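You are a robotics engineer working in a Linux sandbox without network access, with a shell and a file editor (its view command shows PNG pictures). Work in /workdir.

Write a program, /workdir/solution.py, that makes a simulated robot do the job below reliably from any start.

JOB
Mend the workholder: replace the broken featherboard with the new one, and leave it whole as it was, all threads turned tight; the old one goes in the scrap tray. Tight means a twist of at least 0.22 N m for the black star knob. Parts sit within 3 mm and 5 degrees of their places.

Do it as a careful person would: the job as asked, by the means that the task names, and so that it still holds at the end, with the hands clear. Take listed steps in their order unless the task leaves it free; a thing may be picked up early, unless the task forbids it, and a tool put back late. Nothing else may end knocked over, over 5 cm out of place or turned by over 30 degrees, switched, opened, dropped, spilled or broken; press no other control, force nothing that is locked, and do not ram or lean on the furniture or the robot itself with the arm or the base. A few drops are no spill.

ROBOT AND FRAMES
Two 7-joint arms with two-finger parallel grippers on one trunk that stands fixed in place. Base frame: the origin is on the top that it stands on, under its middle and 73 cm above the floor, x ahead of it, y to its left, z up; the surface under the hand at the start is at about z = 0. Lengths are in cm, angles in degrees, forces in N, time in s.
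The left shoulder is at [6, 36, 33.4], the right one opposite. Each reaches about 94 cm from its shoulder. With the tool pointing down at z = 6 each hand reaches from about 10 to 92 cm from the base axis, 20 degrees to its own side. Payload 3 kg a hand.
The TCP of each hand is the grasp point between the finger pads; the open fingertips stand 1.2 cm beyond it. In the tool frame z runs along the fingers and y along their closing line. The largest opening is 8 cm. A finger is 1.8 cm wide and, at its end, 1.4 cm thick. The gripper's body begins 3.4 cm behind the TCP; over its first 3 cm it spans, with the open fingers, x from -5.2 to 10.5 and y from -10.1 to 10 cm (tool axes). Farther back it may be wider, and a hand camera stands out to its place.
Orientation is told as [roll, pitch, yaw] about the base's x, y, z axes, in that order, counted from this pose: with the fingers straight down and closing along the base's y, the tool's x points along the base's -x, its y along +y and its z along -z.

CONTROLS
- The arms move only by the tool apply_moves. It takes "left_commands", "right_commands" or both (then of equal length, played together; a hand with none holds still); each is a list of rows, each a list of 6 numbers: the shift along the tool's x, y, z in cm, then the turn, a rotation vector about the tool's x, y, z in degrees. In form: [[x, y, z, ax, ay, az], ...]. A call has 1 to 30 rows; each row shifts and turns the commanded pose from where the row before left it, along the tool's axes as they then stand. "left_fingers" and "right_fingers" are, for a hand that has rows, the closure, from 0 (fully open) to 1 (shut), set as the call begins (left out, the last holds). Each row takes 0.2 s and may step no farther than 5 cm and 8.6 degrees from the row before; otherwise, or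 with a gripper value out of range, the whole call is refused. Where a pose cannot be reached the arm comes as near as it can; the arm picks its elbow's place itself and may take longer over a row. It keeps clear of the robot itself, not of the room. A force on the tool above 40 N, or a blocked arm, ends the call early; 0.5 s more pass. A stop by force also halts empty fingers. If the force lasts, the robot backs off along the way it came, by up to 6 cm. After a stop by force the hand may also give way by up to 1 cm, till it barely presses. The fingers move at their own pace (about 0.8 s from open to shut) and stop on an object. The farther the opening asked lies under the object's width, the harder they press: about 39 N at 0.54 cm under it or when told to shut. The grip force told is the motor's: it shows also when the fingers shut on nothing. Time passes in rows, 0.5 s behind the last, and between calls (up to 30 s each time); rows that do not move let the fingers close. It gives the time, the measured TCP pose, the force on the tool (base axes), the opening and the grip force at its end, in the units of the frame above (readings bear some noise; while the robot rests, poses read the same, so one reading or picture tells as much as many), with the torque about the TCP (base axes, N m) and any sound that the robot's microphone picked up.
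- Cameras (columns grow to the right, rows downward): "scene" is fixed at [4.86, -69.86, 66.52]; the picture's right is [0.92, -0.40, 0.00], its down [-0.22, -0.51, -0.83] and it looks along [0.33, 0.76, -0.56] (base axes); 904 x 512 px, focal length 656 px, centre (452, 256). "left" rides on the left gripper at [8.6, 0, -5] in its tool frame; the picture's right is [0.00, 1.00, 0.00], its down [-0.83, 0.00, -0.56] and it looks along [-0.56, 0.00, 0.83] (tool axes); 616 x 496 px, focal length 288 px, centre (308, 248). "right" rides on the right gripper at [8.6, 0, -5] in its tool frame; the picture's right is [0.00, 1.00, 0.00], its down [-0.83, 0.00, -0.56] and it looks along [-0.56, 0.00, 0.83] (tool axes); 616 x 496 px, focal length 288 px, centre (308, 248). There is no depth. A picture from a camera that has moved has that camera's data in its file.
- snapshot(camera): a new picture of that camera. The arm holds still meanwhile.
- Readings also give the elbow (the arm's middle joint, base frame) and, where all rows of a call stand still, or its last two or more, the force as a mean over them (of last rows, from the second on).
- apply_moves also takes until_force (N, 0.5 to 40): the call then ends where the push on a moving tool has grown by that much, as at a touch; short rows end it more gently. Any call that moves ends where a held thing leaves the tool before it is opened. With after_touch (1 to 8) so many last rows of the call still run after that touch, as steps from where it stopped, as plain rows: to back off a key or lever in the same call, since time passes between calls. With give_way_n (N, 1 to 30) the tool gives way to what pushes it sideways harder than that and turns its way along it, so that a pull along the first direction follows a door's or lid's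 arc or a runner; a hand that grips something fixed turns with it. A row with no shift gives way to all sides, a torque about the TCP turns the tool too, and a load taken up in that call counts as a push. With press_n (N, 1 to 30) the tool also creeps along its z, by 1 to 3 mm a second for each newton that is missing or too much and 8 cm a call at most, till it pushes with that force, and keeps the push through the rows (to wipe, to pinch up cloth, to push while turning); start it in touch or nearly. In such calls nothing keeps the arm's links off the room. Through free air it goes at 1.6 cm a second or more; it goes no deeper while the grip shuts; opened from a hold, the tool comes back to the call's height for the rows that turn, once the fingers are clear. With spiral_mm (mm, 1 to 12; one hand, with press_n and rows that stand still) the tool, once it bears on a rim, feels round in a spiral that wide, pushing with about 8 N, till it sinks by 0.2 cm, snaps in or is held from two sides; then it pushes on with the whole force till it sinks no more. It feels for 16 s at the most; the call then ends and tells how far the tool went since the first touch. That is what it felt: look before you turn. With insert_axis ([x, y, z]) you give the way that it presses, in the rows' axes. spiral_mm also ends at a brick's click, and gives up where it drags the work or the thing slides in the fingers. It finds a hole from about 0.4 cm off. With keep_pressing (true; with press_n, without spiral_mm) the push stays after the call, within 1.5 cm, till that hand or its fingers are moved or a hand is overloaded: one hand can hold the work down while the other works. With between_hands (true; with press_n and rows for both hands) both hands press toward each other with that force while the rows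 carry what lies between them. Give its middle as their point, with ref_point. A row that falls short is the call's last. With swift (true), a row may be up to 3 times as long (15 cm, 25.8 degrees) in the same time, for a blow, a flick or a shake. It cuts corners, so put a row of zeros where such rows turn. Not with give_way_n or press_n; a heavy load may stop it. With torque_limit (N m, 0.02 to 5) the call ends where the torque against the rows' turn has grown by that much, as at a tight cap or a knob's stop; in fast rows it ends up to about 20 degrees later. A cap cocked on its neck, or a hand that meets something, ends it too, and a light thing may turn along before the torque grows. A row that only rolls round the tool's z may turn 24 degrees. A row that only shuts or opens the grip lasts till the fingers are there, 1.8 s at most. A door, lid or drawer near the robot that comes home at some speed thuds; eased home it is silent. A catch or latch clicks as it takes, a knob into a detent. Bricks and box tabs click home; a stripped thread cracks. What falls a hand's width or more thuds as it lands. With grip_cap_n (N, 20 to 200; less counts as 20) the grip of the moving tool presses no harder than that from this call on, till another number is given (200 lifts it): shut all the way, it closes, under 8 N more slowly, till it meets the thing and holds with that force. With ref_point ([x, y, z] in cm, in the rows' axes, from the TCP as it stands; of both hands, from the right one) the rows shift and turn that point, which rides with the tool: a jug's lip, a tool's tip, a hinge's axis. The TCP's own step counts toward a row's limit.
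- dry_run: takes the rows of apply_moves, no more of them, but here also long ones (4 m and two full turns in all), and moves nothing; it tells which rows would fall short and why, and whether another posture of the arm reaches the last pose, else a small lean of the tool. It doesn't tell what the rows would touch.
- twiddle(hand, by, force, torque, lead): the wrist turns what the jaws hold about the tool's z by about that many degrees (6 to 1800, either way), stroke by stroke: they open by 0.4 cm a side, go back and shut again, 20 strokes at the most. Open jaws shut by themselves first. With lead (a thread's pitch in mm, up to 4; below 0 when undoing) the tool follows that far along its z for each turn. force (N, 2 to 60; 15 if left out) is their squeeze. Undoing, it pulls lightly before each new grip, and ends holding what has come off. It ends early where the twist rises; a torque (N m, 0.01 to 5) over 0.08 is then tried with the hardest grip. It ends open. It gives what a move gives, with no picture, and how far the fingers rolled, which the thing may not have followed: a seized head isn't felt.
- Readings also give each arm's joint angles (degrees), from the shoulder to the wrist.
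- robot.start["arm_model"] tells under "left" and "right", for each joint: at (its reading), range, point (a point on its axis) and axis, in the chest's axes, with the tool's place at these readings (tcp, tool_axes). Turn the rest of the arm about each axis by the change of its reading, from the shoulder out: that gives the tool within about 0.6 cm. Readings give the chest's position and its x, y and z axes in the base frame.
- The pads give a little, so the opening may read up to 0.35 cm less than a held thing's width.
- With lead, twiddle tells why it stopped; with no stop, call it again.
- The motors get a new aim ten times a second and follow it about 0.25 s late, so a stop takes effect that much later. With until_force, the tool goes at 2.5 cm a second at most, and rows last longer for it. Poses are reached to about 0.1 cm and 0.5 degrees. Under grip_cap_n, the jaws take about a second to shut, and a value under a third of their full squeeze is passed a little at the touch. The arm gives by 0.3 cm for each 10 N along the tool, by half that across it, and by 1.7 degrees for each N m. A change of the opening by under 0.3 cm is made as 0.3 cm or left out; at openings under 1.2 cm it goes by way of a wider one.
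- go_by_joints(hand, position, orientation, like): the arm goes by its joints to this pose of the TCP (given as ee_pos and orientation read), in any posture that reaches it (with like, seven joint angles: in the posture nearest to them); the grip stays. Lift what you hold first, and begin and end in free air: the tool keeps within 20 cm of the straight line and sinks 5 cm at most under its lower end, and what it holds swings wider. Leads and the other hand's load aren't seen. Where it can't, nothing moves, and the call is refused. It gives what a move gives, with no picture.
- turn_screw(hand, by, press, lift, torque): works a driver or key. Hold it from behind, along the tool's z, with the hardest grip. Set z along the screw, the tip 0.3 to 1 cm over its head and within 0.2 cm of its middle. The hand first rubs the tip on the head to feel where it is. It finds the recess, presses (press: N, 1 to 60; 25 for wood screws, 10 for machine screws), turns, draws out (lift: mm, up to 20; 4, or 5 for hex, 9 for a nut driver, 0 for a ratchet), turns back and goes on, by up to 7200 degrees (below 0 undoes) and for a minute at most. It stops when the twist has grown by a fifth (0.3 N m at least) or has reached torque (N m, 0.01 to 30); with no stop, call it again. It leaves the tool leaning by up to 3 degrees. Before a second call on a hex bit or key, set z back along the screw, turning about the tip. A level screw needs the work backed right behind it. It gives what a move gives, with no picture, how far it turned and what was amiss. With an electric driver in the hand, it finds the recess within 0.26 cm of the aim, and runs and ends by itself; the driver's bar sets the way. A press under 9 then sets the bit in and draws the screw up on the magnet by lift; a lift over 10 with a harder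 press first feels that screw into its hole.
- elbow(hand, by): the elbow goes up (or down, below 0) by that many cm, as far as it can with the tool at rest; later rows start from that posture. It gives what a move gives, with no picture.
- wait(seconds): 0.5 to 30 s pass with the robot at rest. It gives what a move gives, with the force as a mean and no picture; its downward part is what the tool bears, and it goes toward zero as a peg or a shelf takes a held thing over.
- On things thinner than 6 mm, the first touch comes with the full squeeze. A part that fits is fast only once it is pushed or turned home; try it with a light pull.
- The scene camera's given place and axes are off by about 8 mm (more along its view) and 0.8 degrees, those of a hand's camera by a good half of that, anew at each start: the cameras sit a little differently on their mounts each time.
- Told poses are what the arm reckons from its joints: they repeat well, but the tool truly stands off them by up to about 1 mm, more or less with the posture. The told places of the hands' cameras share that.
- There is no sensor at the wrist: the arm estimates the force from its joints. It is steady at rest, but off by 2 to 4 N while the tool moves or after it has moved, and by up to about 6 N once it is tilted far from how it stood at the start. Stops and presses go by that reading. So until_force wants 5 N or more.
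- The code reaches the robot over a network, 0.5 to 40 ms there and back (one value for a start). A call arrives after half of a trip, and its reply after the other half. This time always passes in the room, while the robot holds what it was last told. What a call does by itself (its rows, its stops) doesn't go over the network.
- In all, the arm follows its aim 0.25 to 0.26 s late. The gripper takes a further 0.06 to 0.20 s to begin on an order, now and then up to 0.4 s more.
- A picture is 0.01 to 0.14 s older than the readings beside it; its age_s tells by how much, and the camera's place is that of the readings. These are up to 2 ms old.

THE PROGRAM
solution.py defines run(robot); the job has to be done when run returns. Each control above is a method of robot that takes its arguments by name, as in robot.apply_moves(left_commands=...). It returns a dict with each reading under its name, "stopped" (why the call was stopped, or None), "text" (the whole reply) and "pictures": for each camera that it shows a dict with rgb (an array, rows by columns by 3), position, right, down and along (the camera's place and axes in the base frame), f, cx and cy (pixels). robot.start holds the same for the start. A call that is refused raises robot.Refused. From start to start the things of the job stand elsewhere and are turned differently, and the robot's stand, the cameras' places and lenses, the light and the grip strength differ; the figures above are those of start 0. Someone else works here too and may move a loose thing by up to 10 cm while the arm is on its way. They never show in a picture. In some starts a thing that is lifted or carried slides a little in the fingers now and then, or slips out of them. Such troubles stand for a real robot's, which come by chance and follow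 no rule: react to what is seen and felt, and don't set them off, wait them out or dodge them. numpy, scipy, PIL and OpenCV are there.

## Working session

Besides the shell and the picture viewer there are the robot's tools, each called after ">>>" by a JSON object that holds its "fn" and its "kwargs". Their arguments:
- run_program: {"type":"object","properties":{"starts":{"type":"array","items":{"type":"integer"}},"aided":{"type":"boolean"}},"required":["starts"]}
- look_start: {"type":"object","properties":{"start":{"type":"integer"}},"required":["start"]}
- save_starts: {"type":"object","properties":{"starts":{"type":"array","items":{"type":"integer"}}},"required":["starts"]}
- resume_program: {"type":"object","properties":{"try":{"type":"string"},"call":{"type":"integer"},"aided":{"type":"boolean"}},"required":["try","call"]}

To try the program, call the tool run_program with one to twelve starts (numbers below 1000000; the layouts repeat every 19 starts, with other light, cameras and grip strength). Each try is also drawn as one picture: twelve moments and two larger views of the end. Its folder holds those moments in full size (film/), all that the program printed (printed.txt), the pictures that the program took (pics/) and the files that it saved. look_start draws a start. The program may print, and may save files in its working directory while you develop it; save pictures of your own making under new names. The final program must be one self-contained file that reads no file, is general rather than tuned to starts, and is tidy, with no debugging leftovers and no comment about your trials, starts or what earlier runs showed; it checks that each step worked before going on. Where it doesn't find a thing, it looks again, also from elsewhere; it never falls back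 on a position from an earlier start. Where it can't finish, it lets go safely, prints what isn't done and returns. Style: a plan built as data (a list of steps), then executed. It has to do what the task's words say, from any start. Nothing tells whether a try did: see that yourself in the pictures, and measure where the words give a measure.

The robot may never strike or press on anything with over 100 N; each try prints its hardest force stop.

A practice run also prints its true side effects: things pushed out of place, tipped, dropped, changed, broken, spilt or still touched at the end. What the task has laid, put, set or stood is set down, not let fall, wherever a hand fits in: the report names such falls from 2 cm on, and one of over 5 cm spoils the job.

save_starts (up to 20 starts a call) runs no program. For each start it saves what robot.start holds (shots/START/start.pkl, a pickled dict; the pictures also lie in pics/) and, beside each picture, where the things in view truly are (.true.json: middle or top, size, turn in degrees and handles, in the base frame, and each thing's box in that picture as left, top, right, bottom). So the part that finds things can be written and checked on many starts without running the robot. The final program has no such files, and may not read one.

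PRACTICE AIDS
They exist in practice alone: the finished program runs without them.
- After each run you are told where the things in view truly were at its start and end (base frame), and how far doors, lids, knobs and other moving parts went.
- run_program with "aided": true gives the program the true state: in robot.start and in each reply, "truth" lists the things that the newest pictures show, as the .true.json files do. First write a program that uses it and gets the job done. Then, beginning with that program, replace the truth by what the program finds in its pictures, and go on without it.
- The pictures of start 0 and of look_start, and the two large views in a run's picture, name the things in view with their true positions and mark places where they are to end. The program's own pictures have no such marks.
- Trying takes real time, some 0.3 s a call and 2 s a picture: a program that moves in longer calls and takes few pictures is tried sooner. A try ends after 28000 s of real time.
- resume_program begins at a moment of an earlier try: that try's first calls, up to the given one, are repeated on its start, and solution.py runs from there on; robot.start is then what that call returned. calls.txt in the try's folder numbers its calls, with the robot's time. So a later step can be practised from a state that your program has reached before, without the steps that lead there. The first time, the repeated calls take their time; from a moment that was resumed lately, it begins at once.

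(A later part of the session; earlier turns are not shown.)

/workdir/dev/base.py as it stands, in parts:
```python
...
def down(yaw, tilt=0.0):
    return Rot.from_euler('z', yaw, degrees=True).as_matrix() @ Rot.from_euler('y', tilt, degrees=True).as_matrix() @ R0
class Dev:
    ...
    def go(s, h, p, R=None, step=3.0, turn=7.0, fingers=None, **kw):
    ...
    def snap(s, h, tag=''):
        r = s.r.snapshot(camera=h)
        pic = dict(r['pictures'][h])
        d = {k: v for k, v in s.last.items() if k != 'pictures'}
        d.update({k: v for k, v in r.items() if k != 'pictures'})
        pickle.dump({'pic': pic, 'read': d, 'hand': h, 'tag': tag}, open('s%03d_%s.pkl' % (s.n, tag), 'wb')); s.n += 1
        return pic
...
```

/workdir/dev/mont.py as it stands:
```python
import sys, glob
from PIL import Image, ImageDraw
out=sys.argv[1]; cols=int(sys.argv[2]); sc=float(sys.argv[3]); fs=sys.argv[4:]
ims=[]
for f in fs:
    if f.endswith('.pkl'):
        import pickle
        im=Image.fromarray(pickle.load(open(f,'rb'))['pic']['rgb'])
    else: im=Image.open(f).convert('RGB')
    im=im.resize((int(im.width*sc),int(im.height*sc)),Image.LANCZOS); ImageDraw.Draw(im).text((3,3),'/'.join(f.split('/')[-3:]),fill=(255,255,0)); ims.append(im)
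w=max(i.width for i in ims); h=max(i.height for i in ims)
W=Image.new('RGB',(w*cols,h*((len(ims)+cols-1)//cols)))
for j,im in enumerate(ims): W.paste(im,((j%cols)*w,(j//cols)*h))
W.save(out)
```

```bash
cd /workdir; grep -v "^   X" runs/006_start0/printed.txt | cut -c1-200 | sed 's/ M \[[^]]*\]//' | head -74; cd runs/006_start0; ls *.pkl; python3 ../../dev/mont.py ../../m.png 3 1 s00[0-8]*.pkl;  python3 ../../dev/mont.py ../../m1.png 4 0.75 s01[1-9]*.pkl s02*.pkl
```

```text
go [40.5  9.5 20. ] t 341.3 [40.53, 9.45, 20.08] [0.0, 0.1, 0.3] F [-0.5, 0.2, 0.4] w 3.74 g 27.1 q [119.0, -43.6, -82.1, 144.2, -53.7, 57.9, 76.0] stop None
go_by_joints {'hand': 'left', 'position': [36, 5, 20], 'orientation': [0, 0, 0], 'like': [45, 0, 0, 148, 0, 32, 45]} (5.1s) t 344.4 [36.04, 5.0, 19.95] [-0.2, 0.0, -0.2] F [-1.6, 0.8, 0.9] M [0.02, -0
go [27.   4.   3.9] t 346.3 [26.97, 4.02, 3.93] [-0.1, 0.0, -0.1] F [-0.1, 0.6, 1.5] w 3.74 g 26.9 q [52.8, 15.5, 2.6, 157.2, -5.4, 7.2, 60.6] stop None
go [27.   4.   1.4] t 348.1 [26.96, 4.06, 2.79] [-0.1, 0.0, -0.1] F [-0.2, 0.5, 2.4] w 3.74 g 27.1 q [53.4, 17.9, 1.9, 156.6, -5.8, 5.4, 60.9] stop stopped in row 6 (left hand):
grip 5.50 t 349.0 [26.96, 4.06, 2.77] [-0.1, 0.0, -0.1] F [-0.2, 0.5, 2.4] w 5.54 g 0.1 q [53.4, 18.0, 1.9, 156.6, -5.8, 5.4, 60.9] stop None
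go [27  4 13] t 350.3 [26.92, 4.09, 12.97] [-0.1, 0.0, -0.1] F [-0.2, -0.3, 0.6] w 5.54 g 0.1 q [50.1, -3.6, 6.9, 159.8, 1.2, 23.7, 55.8] stop None
    T {'name': 'black star knob', 'centre': [26.9, 4.1, 1.4], 'yaw': 121.0, 'tilt': 0, 'foot_top_z': [0.0, 2.7]}
    T {'name': 'black star knob', 'centre': [26.0, 10.2, 1.4], 'yaw': 0.0, 'tilt': 0, 'foot_top_z': [0.0, 2.7]}
go [40.5  9.5 14. ] t 353.5 [40.49, 9.6, 14.04] [-0.2, 0.1, -90.2] F [-0.7, 0.1, 1.4] w 5.54 g 0.1 q [40.9, 1.9, -3.4, 149.9, 0.3, 28.4, -53.0] stop None
go [40.5   9.5   7.95] t 356.4 [40.48, 9.51, 7.96] [-0.2, 0.1, -90.1] F [-1.0, 0.8, 1.8] w 4.16 g 0.1 q [40.2, 12.3, -2.4, 149.3, 1.6, 18.7, -53.8] stop None
grip 0.00 t 357.8 [40.48, 9.51, 7.96] [-0.2, 0.1, -90.1] F [-1.3, 1.0, 1.9] w 2.73 g 22.2 q [40.2, 12.3, -2.4, 149.3, 1.6, 18.6, -53.8] stop None
go [40.5  9.5 10.5] t 359.5 [40.45, 9.52, 10.52] [-0.2, 0.1, -90.1] F [0.3, 0.6, 0.8] w 2.73 g 22.0 q [40.2, 7.8, -2.5, 149.7, 0.9, 22.7, -53.2] stop None
    T {'name': 'thick brass washer', 'centre': [40.5, 9.5, 9.6], 'yaw': -90.0, 'tilt': 0, 'foot_top_z': [9.2, 10.0]}
    T {'name': 'thick brass washer', 'centre': [40.5, 1.5, 7.0], 'yaw': -90.0, 'tilt': 0, 'foot_top_z': [6.6, 7.4]}
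go [40.5  9.5 14. ] t 360.5 [40.43, 9.51, 14.06] [-0.2, 0.1, -90.1] F [0.2, 0.6, 0.3] w 2.73 g 22.4 q [40.0, 1.9, -2.4, 149.9, 0.2, 28.4, -52.7] stop None
go [30 -1 14] t 362.5 [29.96, -0.96, 13.98] [-0.1, 0.1, -45.2] F [-0.9, 0.3, 0.9] w 2.73 g 23.1 q [50.4, 2.8, 6.6, 148.9, -0.5, 28.4, 12.2] stop None
go [30.   -1.    2.85] t 364.0 [29.94, -0.98, 2.84] [0.0, 0.0, -45.3] F [0.9, 0.3, 1.1] w 2.73 g 22.7 q [54.8, 22.2, 1.6, 146.4, -3.0, 11.4, 14.0] stop None
go [30.   -1.    0.35] t 365.4 [29.89, -1.02, 2.29] [0.4, 0.0, -44.8] F [-1.7, 0.1, 3.2] w 2.73 g 22.4 q [56.0, 23.2, 0.6, 146.0, -3.5, 10.9, 15.2] stop stopped in row 4 (left ha
grip 4.20 t 366.3 [29.89, -1.01, 2.32] [0.2, -0.3, -44.8] F [-0.8, -0.6, 2.4] w 4.22 g 0.1 q [55.7, 23.2, 0.9, 146.2, -3.3, 10.4, 15.0] stop None
go [30 -1 14] t 367.7 [29.93, -0.96, 13.99] [0.0, -0.3, -44.8] F [-0.8, -0.6, 0.3] w 4.22 g 0.1 q [53.1, 2.7, 4.0, 149.1, -0.4, 28.0, 12.6] stop None
    T {'name': 'thick brass washer', 'centre': [29.9, -1.0, 0.4], 'yaw': -45.0, 'tilt': 0, 'foot_top_z': [0.0, 0.8]}
    T {'name': 'thick brass washer', 'centre': [40.6, 1.5, 7.0], 'yaw': -90.0, 'tilt': 0, 'foot_top_z': [6.6, 7.4]}
go [40.5  1.5 14. ] t 369.6 [40.51, 1.51, 13.96] [-0.1, -0.2, -90.1] F [-0.2, -0.3, 0.5] w 4.22 g 0.0 q [42.3, 9.1, 2.6, 139.9, -0.4, 31.1, -44.9] stop None
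go [40.5   1.5   7.95] t 372.5 [40.47, 1.48, 7.96] [0.0, -0.1, -89.9] F [0.2, 0.3, 1.9] w 4.22 g 0.0 q [42.3, 17.9, 2.5, 139.5, -1.7, 22.5, -43.7] stop None
grip 0.00 t 374.1 [40.47, 1.49, 7.97] [0.0, -0.1, -89.9] F [0.3, 0.3, 1.9] w 2.73 g 22.6 q [42.3, 17.9, 2.5, 139.5, -1.7, 22.5, -43.7] stop None
go [40.5  1.5 10.5] t 375.8 [40.42, 1.51, 10.41] [0.0, -0.1, -89.9] F [1.2, 0.2, 0.6] w 2.73 g 22.3 q [41.9, 14.1, 2.9, 140.0, -1.4, 25.9, -43.9] stop None
    T {'name': 'thick brass washer', 'centre': [29.9, -1.0, 0.4], 'yaw': -45.0, 'tilt': 0, 'foot_top_z': [0.0, 0.8]}
    T {'name': 'thick brass washer', 'centre': [40.4, 1.5, 9.5], 'yaw': -90.0, 'tilt': 0, 'foot_top_z': [9.1, 9.9]}
go [40.5  1.5 14. ] t 376.8 [40.47, 1.57, 13.99] [-0.1, -0.1, -89.8] F [0.4, 0.5, 1.3] w 2.73 g 22.8 q [41.4, 9.0, 3.4, 140.1, -0.8, 31.0, -44.4] stop None
go [30 -7 14] t 378.8 [30.0, -7.0, 13.97] [-0.1, 0.0, -45.2] F [0.7, 0.3, 1.2] w 2.73 g 22.1 q [55.0, 9.7, 5.7, 139.0, -1.6, 31.3, 16.7] stop None
go [30.   -7.    2.85] t 380.1 [29.97, -6.96, 2.78] [-0.1, 0.0, -45.3] F [0.3, 0.0, 0.7] w 2.73 g 22.5 q [58.4, 26.7, 2.0, 136.8, -2.8, 16.6, 17.6] stop None
go [30.   -7.    0.35] t 381.6 [29.9, -7.02, 2.18] [0.4, -0.1, -44.9] F [-1.0, 0.6, 2.4] w 2.73 g 22.7 q [59.4, 27.7, 1.2, 136.4, -3.3, 15.9, 18.8] stop stopped in row 5 (left ha
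grip 4.20 t 382.5 [29.92, -6.97, 2.19] [0.2, -0.4, -44.6] F [-2.4, 0.6, 2.1] w 4.22 g 0.1 q [59.3, 27.6, 1.2, 136.7, -3.2, 15.4, 18.8] stop None
go [30 -7 14] t 383.9 [29.93, -6.96, 14.02] [0.1, 0.0, -44.9] F [-0.3, 0.1, 0.9] w 4.22 g 0.1 q [57.0, 9.5, 3.8, 139.1, -1.5, 31.4, 17.1] stop None
    T {'name': 'thick brass washer', 'centre': [29.9, -1.0, 0.4], 'yaw': -45.0, 'tilt': 0, 'foot_top_z': [0.0, 0.8]}
    T {'name': 'thick brass washer', 'centre': [29.9, -7.0, 0.4], 'yaw': -45.0, 'tilt': 0, 'foot_top_z': [0.0, 0.8]}
go [40.5  5.5 14. ] t 385.8 [40.47, 5.57, 13.97] [-0.3, -0.1, -90.1] F [-0.3, 0.2, 2.5] w 7.01 g 0.0 q [40.6, 5.4, 0.8, 145.2, 0.3, 29.6, -49.0] stop None
go [40.5  5.5  6.5] t 389.4 [40.46, 5.51, 6.49] [-0.2, 0.0, -89.8] F [0.6, 1.2, 2.2] w 7.01 g 0.0 q [40.3, 17.5, 1.0, 144.2, -0.6, 18.5, -48.0] stop None
grip 0.00 t 391.0 [40.46, 5.5, 6.49] [-0.2, 0.0, -89.8] F [0.6, 1.3, 2.2] w 5.38 g 39.0 q [40.3, 17.5, 1.1, 144.2, -0.5, 18.4, -48.0] stop None
go [40.5  5.5 10.3] t 393.1 [40.44, 5.53, 10.2] [-0.2, 0.0, -89.8] F [-0.6, -0.1, -0.7] w 5.38 g 38.9 q [39.9, 11.2, 1.5, 145.0, -0.5, 23.9, -48.0] stop None
    T {'name': 'orange featherboard', 'centre': [40.5, 2.2, 9.6], 'yaw': -89.0, 'tilt': 0, 'foot_top_z': [8.9, 10.3]}
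go [40.5  5.5 15. ] t 394.1 [40.45, 5.57, 14.9] [-0.2, 0.0, -89.8] F [0.4, 0.8, -0.5] w 5.38 g 39.2 q [39.4, 4.0, 2.0, 145.1, -0.1, 31.1, -48.4] stop None
go [40.5 -8.  15. ] t 395.6 [40.48, -7.99, 15.01] [-0.1, 0.0, -89.8] F [0.7, 0.2, -0.6] w 5.38 g 38.8 q [48.7, 17.2, 3.2, 125.3, -1.4, 37.6, -37.0] stop None
go [ 43 -23  15] t 397.3 [42.95, -22.97, 14.95] [-0.2, 0.1, -89.8] F [-0.7, 0.6, -0.3] w 5.38 g 39.5 q [53.7, 37.7, 5.0, 91.3, -3.8, 51.3, -29.8] stop None
go [ 43.  -23.    2.8] t 398.9 [43.06, -22.97, 2.79] [-0.1, 0.0, -89.8] F [0.2, 1.4, 0.7] w 5.38 g 39.0 q [55.2, 50.3, 3.0, 89.1, -3.4, 40.7, -30.1] stop None
go [ 43.  -23.    0.3] t 400.9 [43.06, -23.03, 1.27] [-0.2, 0.0, -89.8] F [-1.3, 2.0, 6.3] w 5.38 g 38.3 q [55.2, 52.2, 3.1, 88.1, -3.6, 39.9, -30.0] stop stopped in row 8 (left h
grip 7.00 t 401.8 [43.06, -23.03, 1.25] [-0.2, 0.0, -89.8] F [0.4, 0.4, 1.7] w 6.97 g 0.1 q [55.2, 52.3, 3.1, 88.1, -3.6, 39.9, -30.0] stop None
go [ 43 -23  15] t 403.3 [42.95, -22.92, 14.95] [-0.2, 0.0, -89.8] F [0.7, -0.3, 0.3] w 6.97 g 0.1 q [53.9, 37.6, 4.7, 91.6, -3.4, 51.1, -30.0] stop None
    T {'name': 'orange featherboard', 'centre': [43.1, -26.4, 0.7], 'yaw': -89.0, 'tilt': 0, 'foot_top_z': [0.0, 1.4]}
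go [40.5  5.5 14. ] t 405.9 [40.5, 5.54, 14.06] [-0.1, -0.2, -89.8] F [0.0, 0.4, 2.1] w 6.97 g 0.1 q [38.3, 5.3, 3.1, 145.2, -0.1, 29.5, -48.4] stop None
go [40.5  5.5  4.9] t 410.0 [40.49, 5.54, 4.93] [-0.2, 0.0, -89.8] F [-0.3, -0.3, 2.0] w 6.97 g 0.1 q [41.2, 20.1, 0.2, 143.7, 0.2, 16.4, -48.6] stop None
grip 0.00 t 411.7 [40.48, 5.54, 4.9] [-0.2, 0.0, -89.8] F [-0.4, -0.4, 1.9] w 3.95 g 38.8 q [41.2, 20.2, 0.2, 143.7, 0.2, 16.3, -48.7] stop None
go [40.5  5.5 10.7] t 414.6 [40.47, 5.61, 10.66] [-0.2, 0.0, -89.8] F [-0.5, -0.4, 0.7] w 3.95 g 38.7 q [40.7, 10.5, 0.7, 145.2, 0.1, 24.5, -48.5] stop None
    T {'name': 'walnut spacer', 'centre': [40.5, 5.6, 9.9], 'yaw': -90.0, 'tilt': 0, 'foot_top_z': [8.9, 10.9]}
go [40.5  5.5 15. ] t 415.7 [40.52, 5.55, 15.01] [-0.2, 0.0, -89.8] F [-0.3, -0.4, 0.8] w 3.95 g 38.9 q [40.3, 3.9, 1.1, 145.0, 0.2, 31.2, -48.5] stop None
go [40.5 -8.  15. ] t 417.2 [40.55, -7.97, 15.04] [-0.2, 0.0, -89.8] F [0.1, 0.7, 0.7] w 3.95 g 39.0 q [46.3, 17.2, 5.5, 125.3, -2.4, 37.7, -36.3] stop None
go [ 51 -20  15] t 418.9 [50.99, -19.93, 14.97] [0.0, 0.0, -89.9] F [-0.2, 1.2, 0.4] w 3.95 g 38.8 q [48.5, 41.5, 3.4, 84.7, -2.8, 53.9, -37.2] stop None
go [ 51.  -20.    3.2] t 420.2 [51.02, -20.0, 3.18] [0.2, 0.0, -90.0] F [-0.1, -1.2, 0.9] w 3.95 g 38.5 q [48.5, 53.5, 3.3, 82.3, -4.0, 44.2, -36.6] stop None
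go [ 51.  -20.    0.7] t 422.4 [51.04, -20.03, 1.71] [0.0, 0.0, -89.8] F [0.0, -0.2, 2.3] w 3.95 g 38.7 q [48.4, 55.4, 3.4, 81.2, -4.1, 43.5, -36.5] stop stopped in row 8 (left h
grip 7.00 t 423.5 [50.99, -20.01, 1.71] [0.0, 0.0, -89.8] F [0.1, 0.2, 1.3] w 7.03 g 0.1 q [48.5, 55.3, 3.4, 81.4, -4.1, 43.5, -36.4] stop None
go [ 51 -20  15] t 425.0 [50.98, -19.95, 14.99] [0.0, 0.0, -89.8] F [-0.2, 0.8, 0.6] w 7.03 g 0.0 q [47.4, 41.5, 4.9, 84.6, -4.0, 54.0, -36.5] stop None
    T {'name': 'walnut spacer', 'centre': [51.0, -20.0, 1.0], 'yaw': -90.0, 'tilt': 0, 'foot_top_z': [0.0, 2.0]}
go [40.5  5.5 14. ] t 427.6 [40.47, 5.56, 14.03] [0.1, -0.2, -89.8] F [0.1, -1.0, 0.4] w 7.03 g 0.0 q [36.1, 5.3, 5.2, 145.4, -0.8, 29.2, -47.8] stop None
go [40.5  5.5  3.2] t 432.6 [40.49, 5.59, 3.83] [0.0, -0.1, -89.8] F [-0.8, 0.2, 2.0] w 7.03 g 0.1 q [39.2, 22.0, 1.8, 143.4, -2.3, 14.5, -46.7] stop stopped in row 11 (left han
grip 0.00 t 434.2 [40.49, 5.58, 3.83] [0.0, -0.1, -89.9] F [0.0, -0.5, 1.2] w 5.29 g 38.9 q [39.2, 22.0, 1.8, 143.3, -2.4, 14.6, -46.7] stop None
go [40.5  5.5 10.4] t 437.4 [40.52, 5.55, 10.38] [0.0, -0.1, -89.8] F [-0.2, 0.4, -0.9] w 5.29 g 38.6 q [38.0, 11.0, 3.2, 145.1, -1.4, 23.9, -47.5] stop None
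    T {'name': 'broken featherboard', 'centre': [40.5, 2.1, 9.1], 'yaw': -90.0, 'tilt': 0, 'foot_top_z': [8.3, 9.8]}
go [40.5  5.5 15. ] t 438.3 [40.46, 5.6, 15.05] [0.0, -0.1, -89.8] F [0.0, 0.9, 0.2] w 5.29 g 38.6 q [37.5, 3.7, 3.9, 145.3, -0.4, 31.0, -48.2] stop None
go [38 25 15] t 440.3 [37.91, 25.06, 15.03] [-0.2, -0.1, -80.1] F [0.7, 0.0, 0.9] w 5.29 g 38.4 q [24.9, -14.7, -7.0, 167.2, -3.3, 27.5, -59.0] stop None
go [47.26 37.77 15.  ] t 442.0 [47.18, 37.89, 15.03] [0.1, 0.2, -74.0] F [-0.4, -0.3, -0.1] w 5.29 g 38.9 q [15.8, -3.0, -18.8, 154.0, -2.4, 28.9, -74.8] stop None
go [47.26 37.77  3.3 ] t 443.5 [47.25, 37.87, 5.0] [0.0, 0.2, -74.1] F [0.4, 0.0, 3.0] w 5.31 g 39.3 q [12.3, 16.2, -11.7, 152.0, 14.3, 12.4, -87.0] stop stopped in row 4 (left h
Traceback (most recent call last):
s000_knobtable.pkl
s001_wash.pkl
s002_washpre.pkl
s003_washgrip.pkl
s004_washlift.pkl
s005_washtable.pkl
s006_wash.pkl
s007_washpre.pkl
s008_washgrip.pkl
s009_washlift.pkl
s010_washtable.pkl
s011_orange_above.pkl
s012_orange_pre.pkl
s013_orange_grip.pkl
s014_orange_lift.pkl
s015_orange_up.pkl
s016_orange_table.pkl
s017_spacer_above.pkl
s018_spacer_pre.pkl
s019_spacer_grip.pkl
s020_spacer_lift.pkl
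s021_spacer_up.pkl
s022_spacer_table.pkl
s023_broken_above.pkl
s024_broken_pre.pkl
s025_broken_grip.pkl
s026_broken_lift.pkl
s027_broken_up.pkl
s028_tray.pkl
```

View /workdir/m.png

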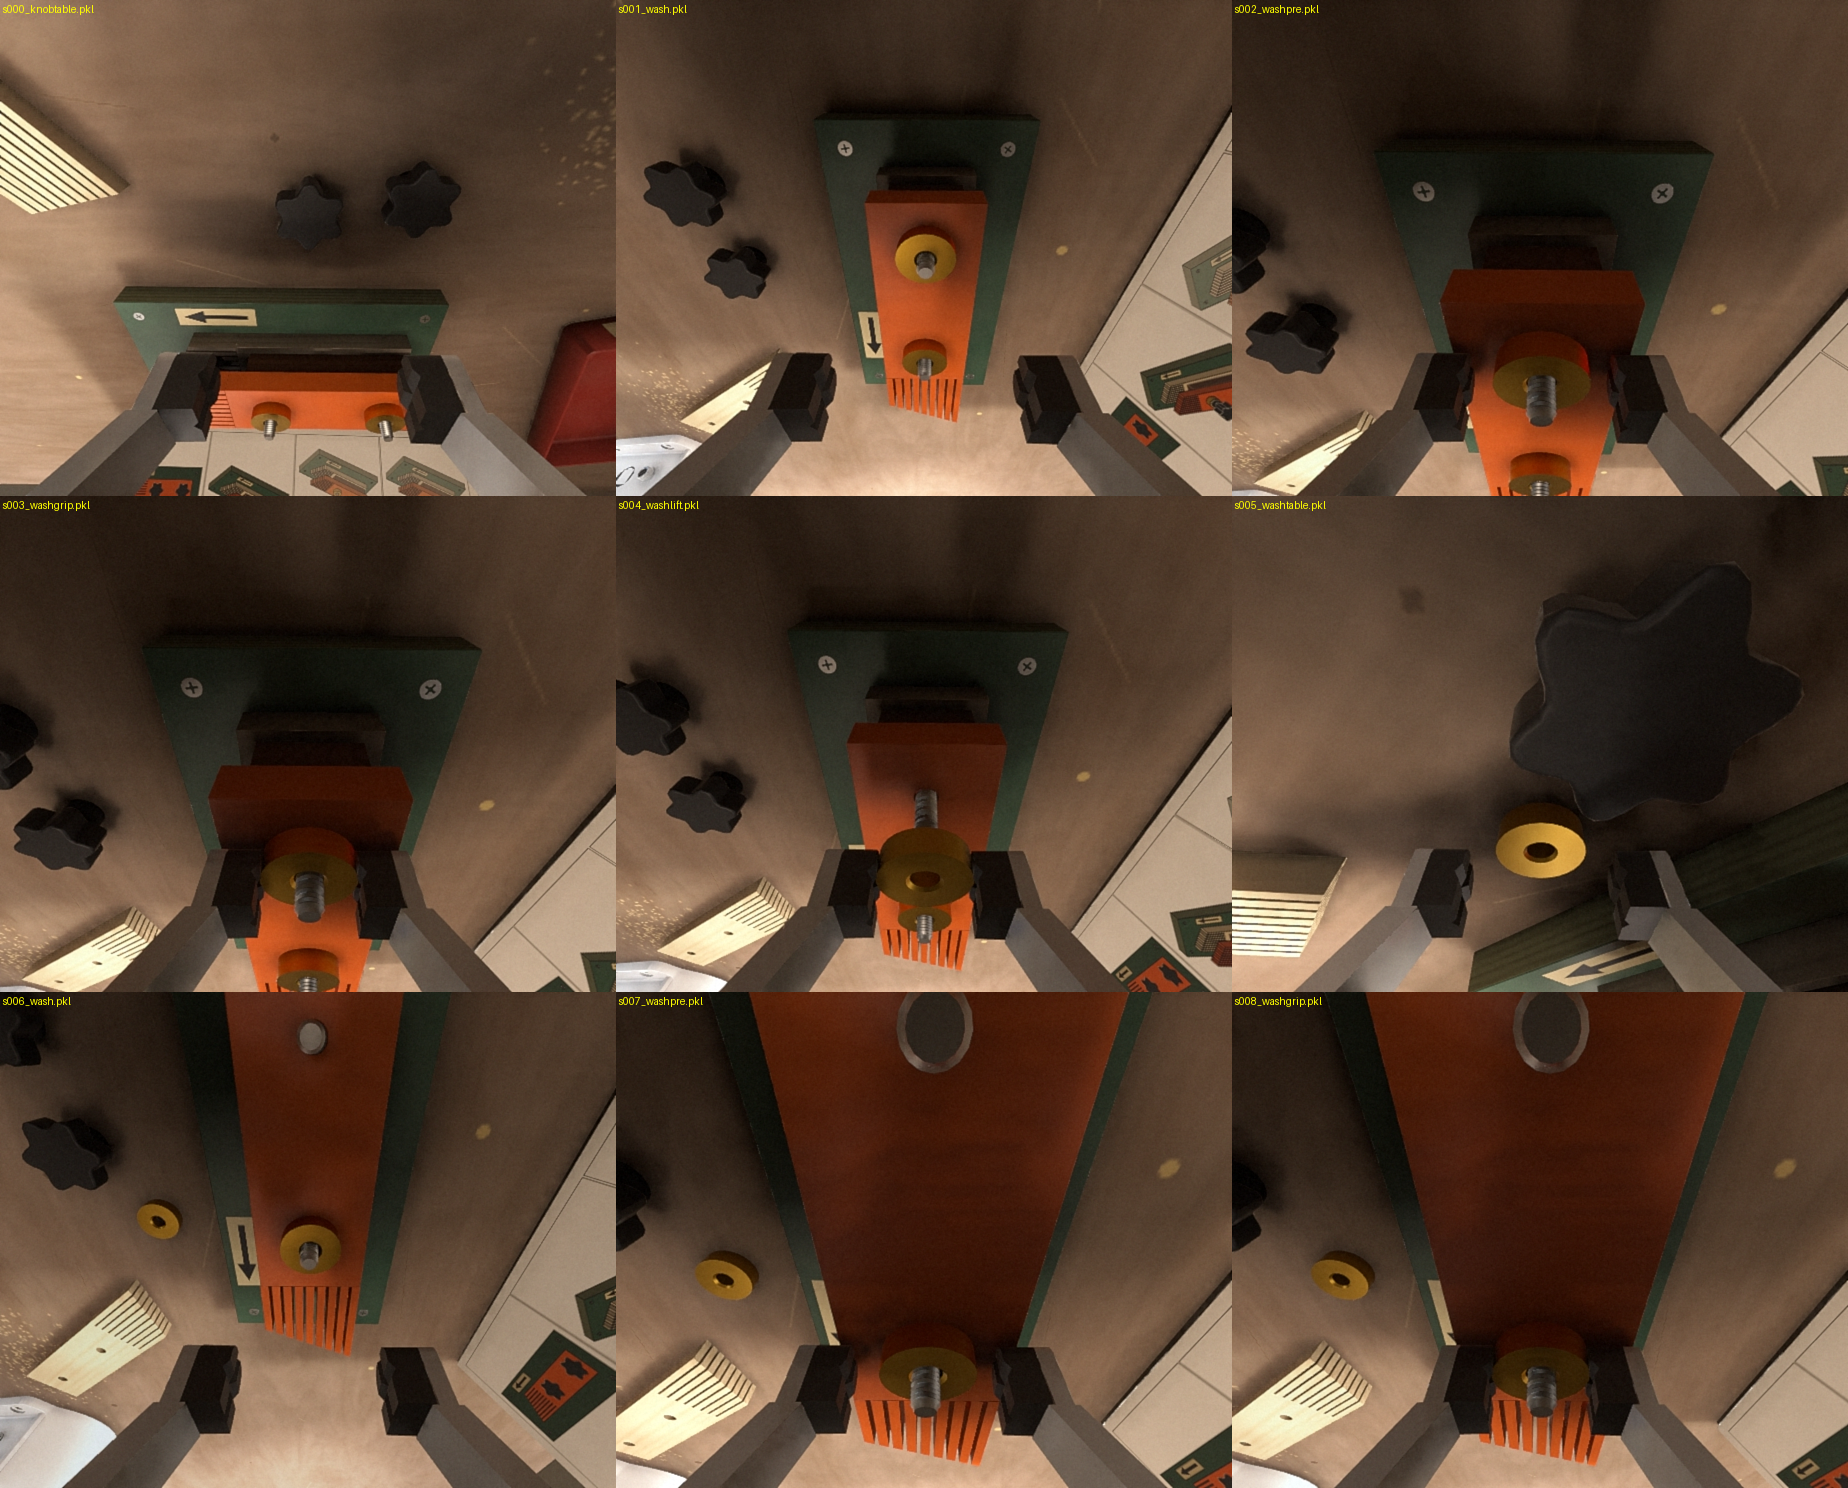

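View /workdir/m1.png

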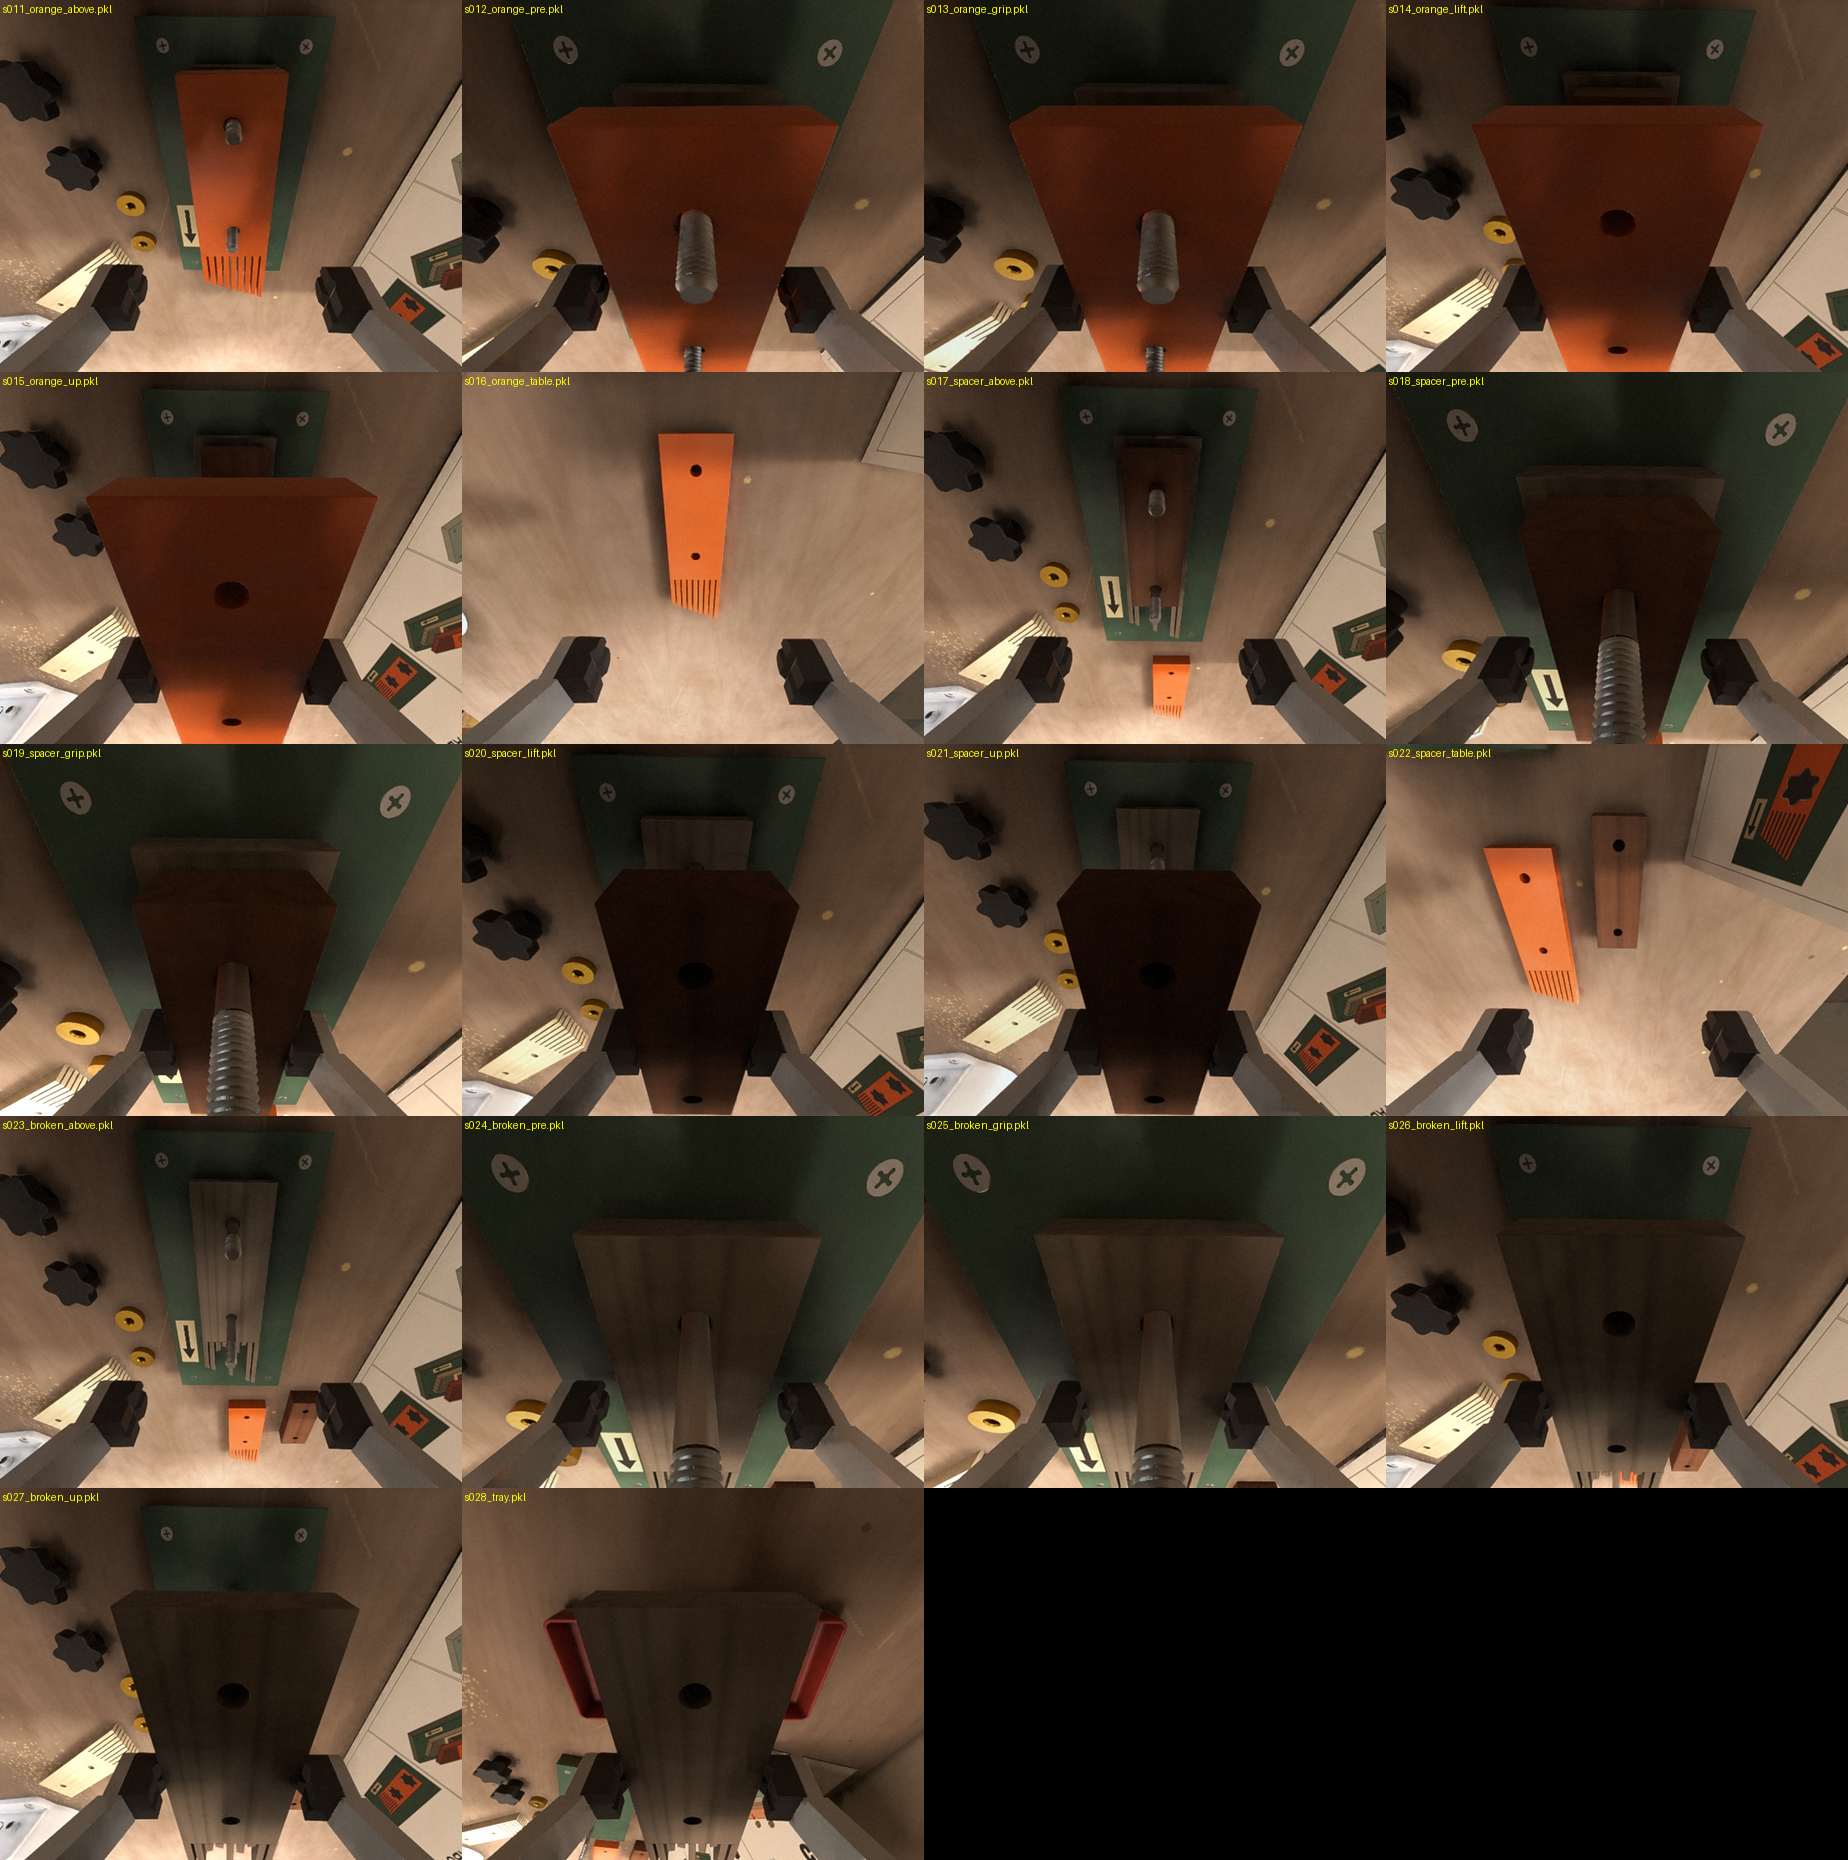

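```bash
cd /workdir; cat > dev/ortho.py <<'EOF'
import pickle, json, numpy as np, cv2
def truth(i):
    T={}
    for c in ['scene','left','right']:
        for o in json.load(open(f'/workdir/shots/{i}/pics/000_{c}.true.json'))['things']:
            if 'centre' in o: T.setdefault(o['name'],o)
    return T
if __name__=='__main__':
  tiles=[]
  for i in range(19):
    s=pickle.load(open(f'/workdir/shots/{i}/start.pkl','rb')); T=truth(i)
    o=T['walnut spacer']; a=np.radians(o['yaw']); u=np.array([np.cos(a),np.sin(a)]); v=np.array([u[1],-u[0]]); c=np.array(o['centre'][:2])
    S=2.4
    U,V=np.meshgrid(np.arange(-80,75,1/S),np.arange(-55,70,1/S))
    P=np.dstack([c[0]+U*u[0]+V*v[0],c[1]+U*u[1]+V*v[1],0*U])
    out=np.zeros(U.shape+(3,),np.uint8)
    for cam in ['scene','right','left']:
        p=s['pictures'][cam]; d=P-p['position']; z=d@p['along']
        x=(p['f']*(d@p['right'])/z+p['cx']).astype('f4'); y=(p['f']*(d@p['down'])/z+p['cy']).astype('f4')
        H,W=p['rgb'].shape[:2]
        ok=(z>1)&(x>0)&(x<W-1)&(y>0)&(y<(H-1 if cam=='scene' else 345))
        out[ok]=cv2.remap(p['rgb'],x,y,cv2.INTER_LINEAR)[ok]
    for b,col in (((6,36),(255,0,0)),((6,-36),(0,255,0)),((0,0),(0,0,255))):
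        d=np.array(b)-c; cv2.circle(out,(int((d@u+80)*S),int((d@v+55)*S)),int(5*S),col,2)
    for g in range(-80,80,20):
        cv2.line(out,(int((g+80)*S),0),(int((g+80)*S),8),(255,255,0)); cv2.line(out,(0,int((g+55)*S)),(8,int((g+55)*S)),(255,255,0))
    cv2.putText(out,str(i),(10,25),0,.8,(255,255,255),2)
    tiles.append(out)
    f=lambda n:(np.round([(np.array(T[n]['centre'][:2])-c)@u,(np.array(T[n]['centre'][:2])-c)@v],1).tolist(),(T[n]['yaw']-o['yaw']+180)%360-180) if n in T else None
    print(i,'new',f('new featherboard'),'tray',f('scrap tray'),'leaf',f('featherboard leaflet'))
  tiles.append(tiles[0]*0)
  cv2.imwrite('/workdir/m.png',np.vstack([np.hstack(tiles[k*5:k*5+5]) for k in range(4)])[...,::-1])
EOF
python3 dev/ortho.py
```

```text
0 new ([21.0, 20.4], 130.0) tray ([-29.0, -7.7], 16.0) leaf ([3.2, -26.0], -2.0)
1 new ([30.8, 4.5], -13.0) tray ([-17.7, 10.3], 15.0) leaf ([4.0, -20.1], 8.0)
2 new ([26.9, 6.3], -149.0) tray ([-24.9, -0.9], 0.0) leaf ([7.0, -22.4], -12.0)
3 new ([32.9, -0.5], -21.0) tray None leaf ([-8.6, -24.1], -3.0)
4 new ([1.8, 17.8], -174.0) tray ([-29.0, 5.1], -30.0) leaf ([-2.1, -25.3], 0.0)
5 new ([35.4, -1.0], 30.0) tray ([-19.7, 5.2], 22.0) leaf ([-5.7, -23.5], 0.0)
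6 new ([32.2, 1.7], 15.0) tray ([-21.9, -12.6], -5.0) leaf ([9.0, -23.1], -4.0)
7 new ([29.0, 14.8], 140.0) tray ([-25.4, 13.8], 34.0) leaf ([-3.9, -23.7], -1.0)
8 new ([22.9, 6.3], -106.0) tray None leaf ([3.9, -20.1], 13.0)
9 new ([27.4, -9.1], -85.0) tray ([-31.0, 2.5], -3.0) leaf ([-1.7, -25.7], 2.0)
10 new ([30.5, -3.0], -68.0) tray ([-22.3, 0.1], -18.0) leaf ([-1.1, -27.6], 0.0)
11 new ([17.1, 19.7], -66.0) tray None leaf ([6.9, -19.2], -3.0)
12 new ([6.5, 13.9], 171.0) tray ([-22.7, 3.4], 2.0) leaf ([14.7, -25.2], 3.0)
13 new ([25.4, 20.3], 136.0) tray None leaf ([5.1, -19.5], -5.0)
14 new ([19.0, 16.1], 25.0) tray ([-29.5, 0.5], -1.0) leaf ([-2.0, -26.1], 2.0)
15 new ([26.2, 3.2], 121.0) tray ([-29.5, 10.4], -24.0) leaf ([14.2, -24.6], 0.0)
16 new ([25.5, 12.4], 171.0) tray None leaf ([5.3, -20.2], 6.0)
17 new ([36.7, 13.2], 56.0) tray ([-26.6, 1.0], 0.0) leaf ([2.2, -19.2], -2.0)
18 new ([13.8, 13.7], 19.0) tray ([-24.0, 6.9], -24.0) leaf ([3.7, -23.2], -1.0)
```

View /workdir/m.png

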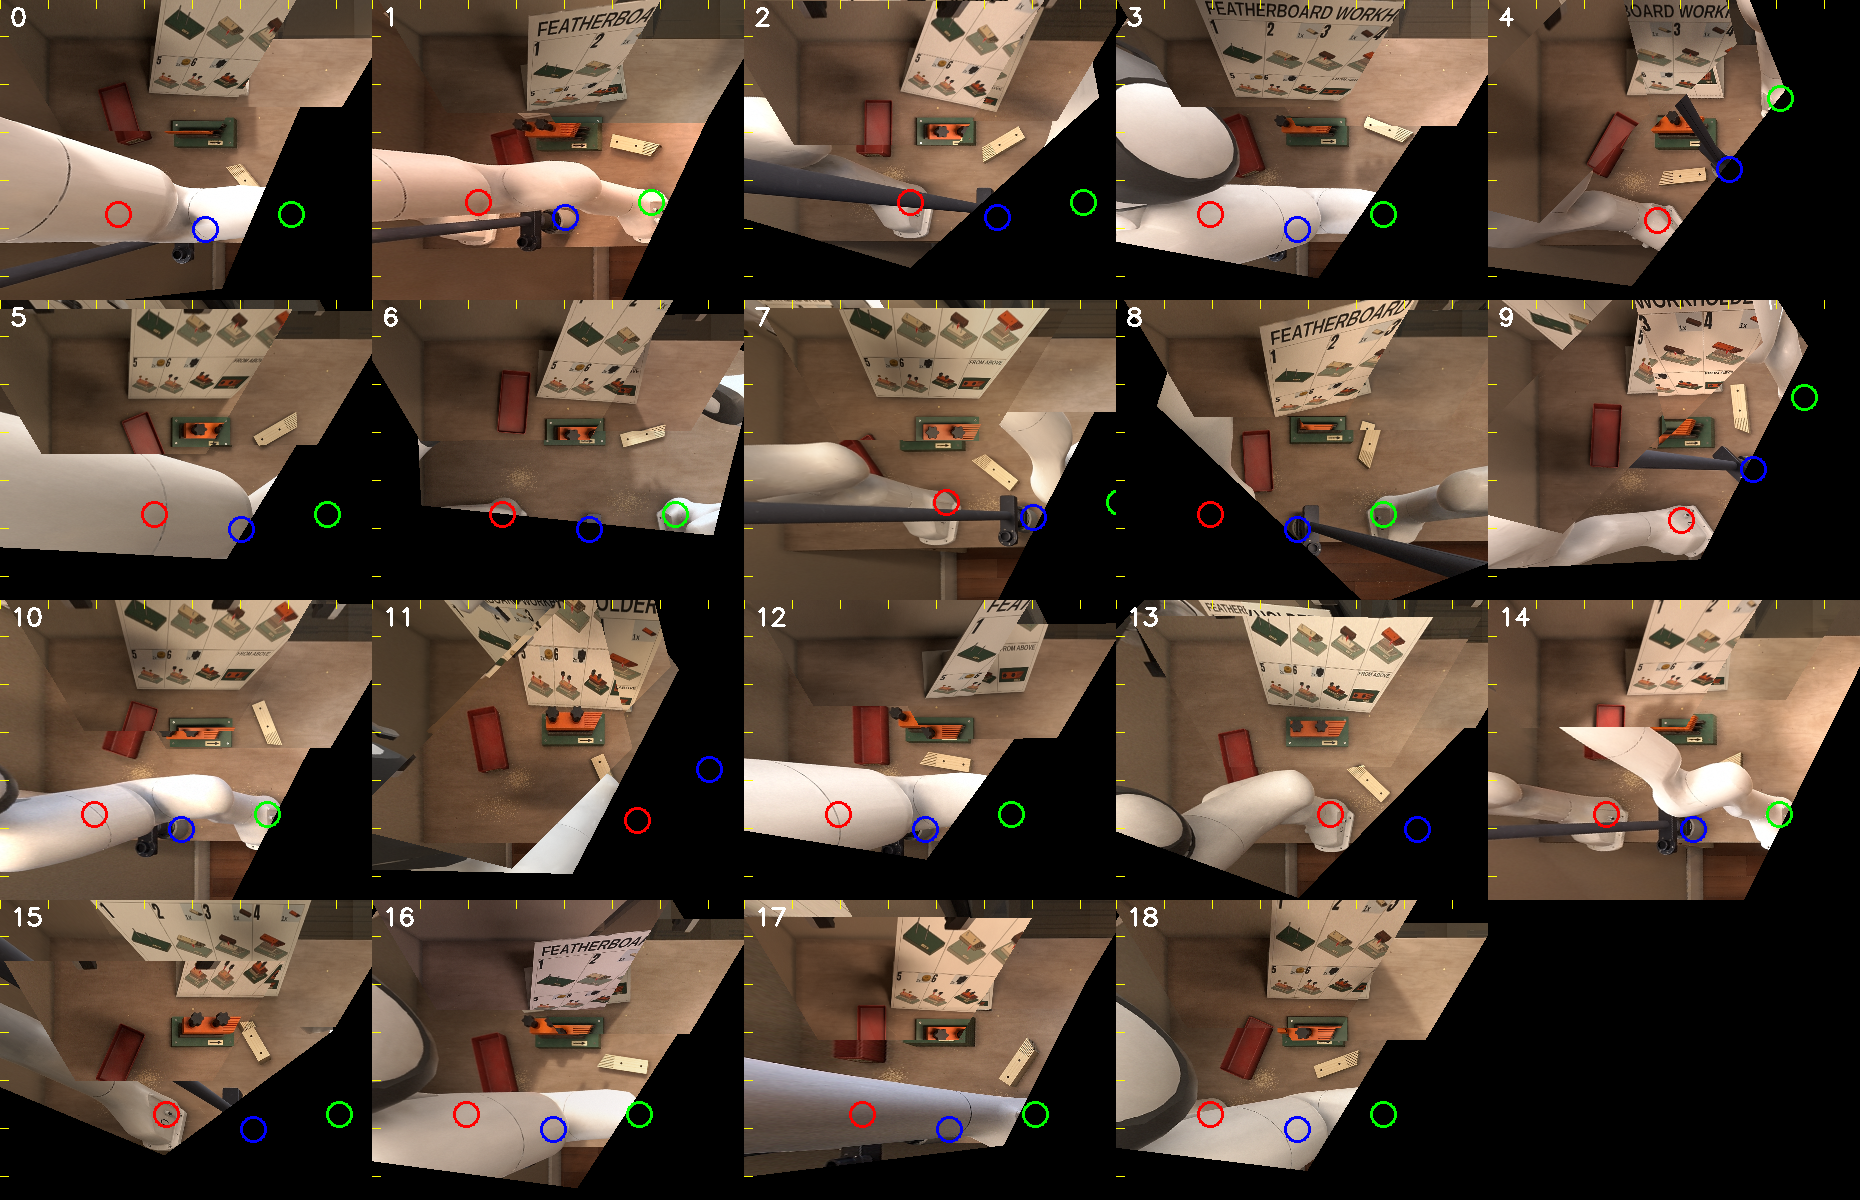

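```bash
cd /workdir; cat > dev/e5.py <<'EOF'
SH={'left':np.array([6.,36.]),'right':np.array([6.,-36.])}
def run(robot):
    d = Dev(robot)
    T={o['name']:o for o in robot.start['truth']}
    rows={}
    for h in SH:
        p,R=d.cmd[h]
        d.go(h,[p[0],p[1],40],step=4.5)
        v=p[:2]-SH[h]; az=np.degrees(np.arctan2(v[1],v[0])); q=SH[h]+v/np.linalg.norm(v)*36
        d.go(h,[q[0],q[1],42],down(az,22),step=4.5,turn=8.4)
    for h in ('left','right'): d.snap(h,'survey')
    d.snap('scene','survey')
    o=T['orange featherboard']; a=o['yaw']; u=np.array([np.cos(np.radians(a)),np.sin(np.radians(a))]); c=np.array(o['centre'][:2])-3.4*u
    v=np.array([u[1],-u[0]])
    h='left'
    d.go(h,[*(c+2*u),30],down(a+90),step=4.5,turn=8.4); d.snap(h,'over')
    for yaw,tilt,du,dv,z in ((90,0,2,0,19),(45,-15,2,0,18),(0,0,0,0,18),(-45,15,2,0,20),(-90,0,2,0,19)):
        d.go(h,[*(c+du*u+dv*v),z],down(a+yaw,tilt),step=4.5,turn=8.4); d.snap(h,'cal')
EOF
cat dev/base.py dev/e5.py > solution.py
```

```text
(no output)
```

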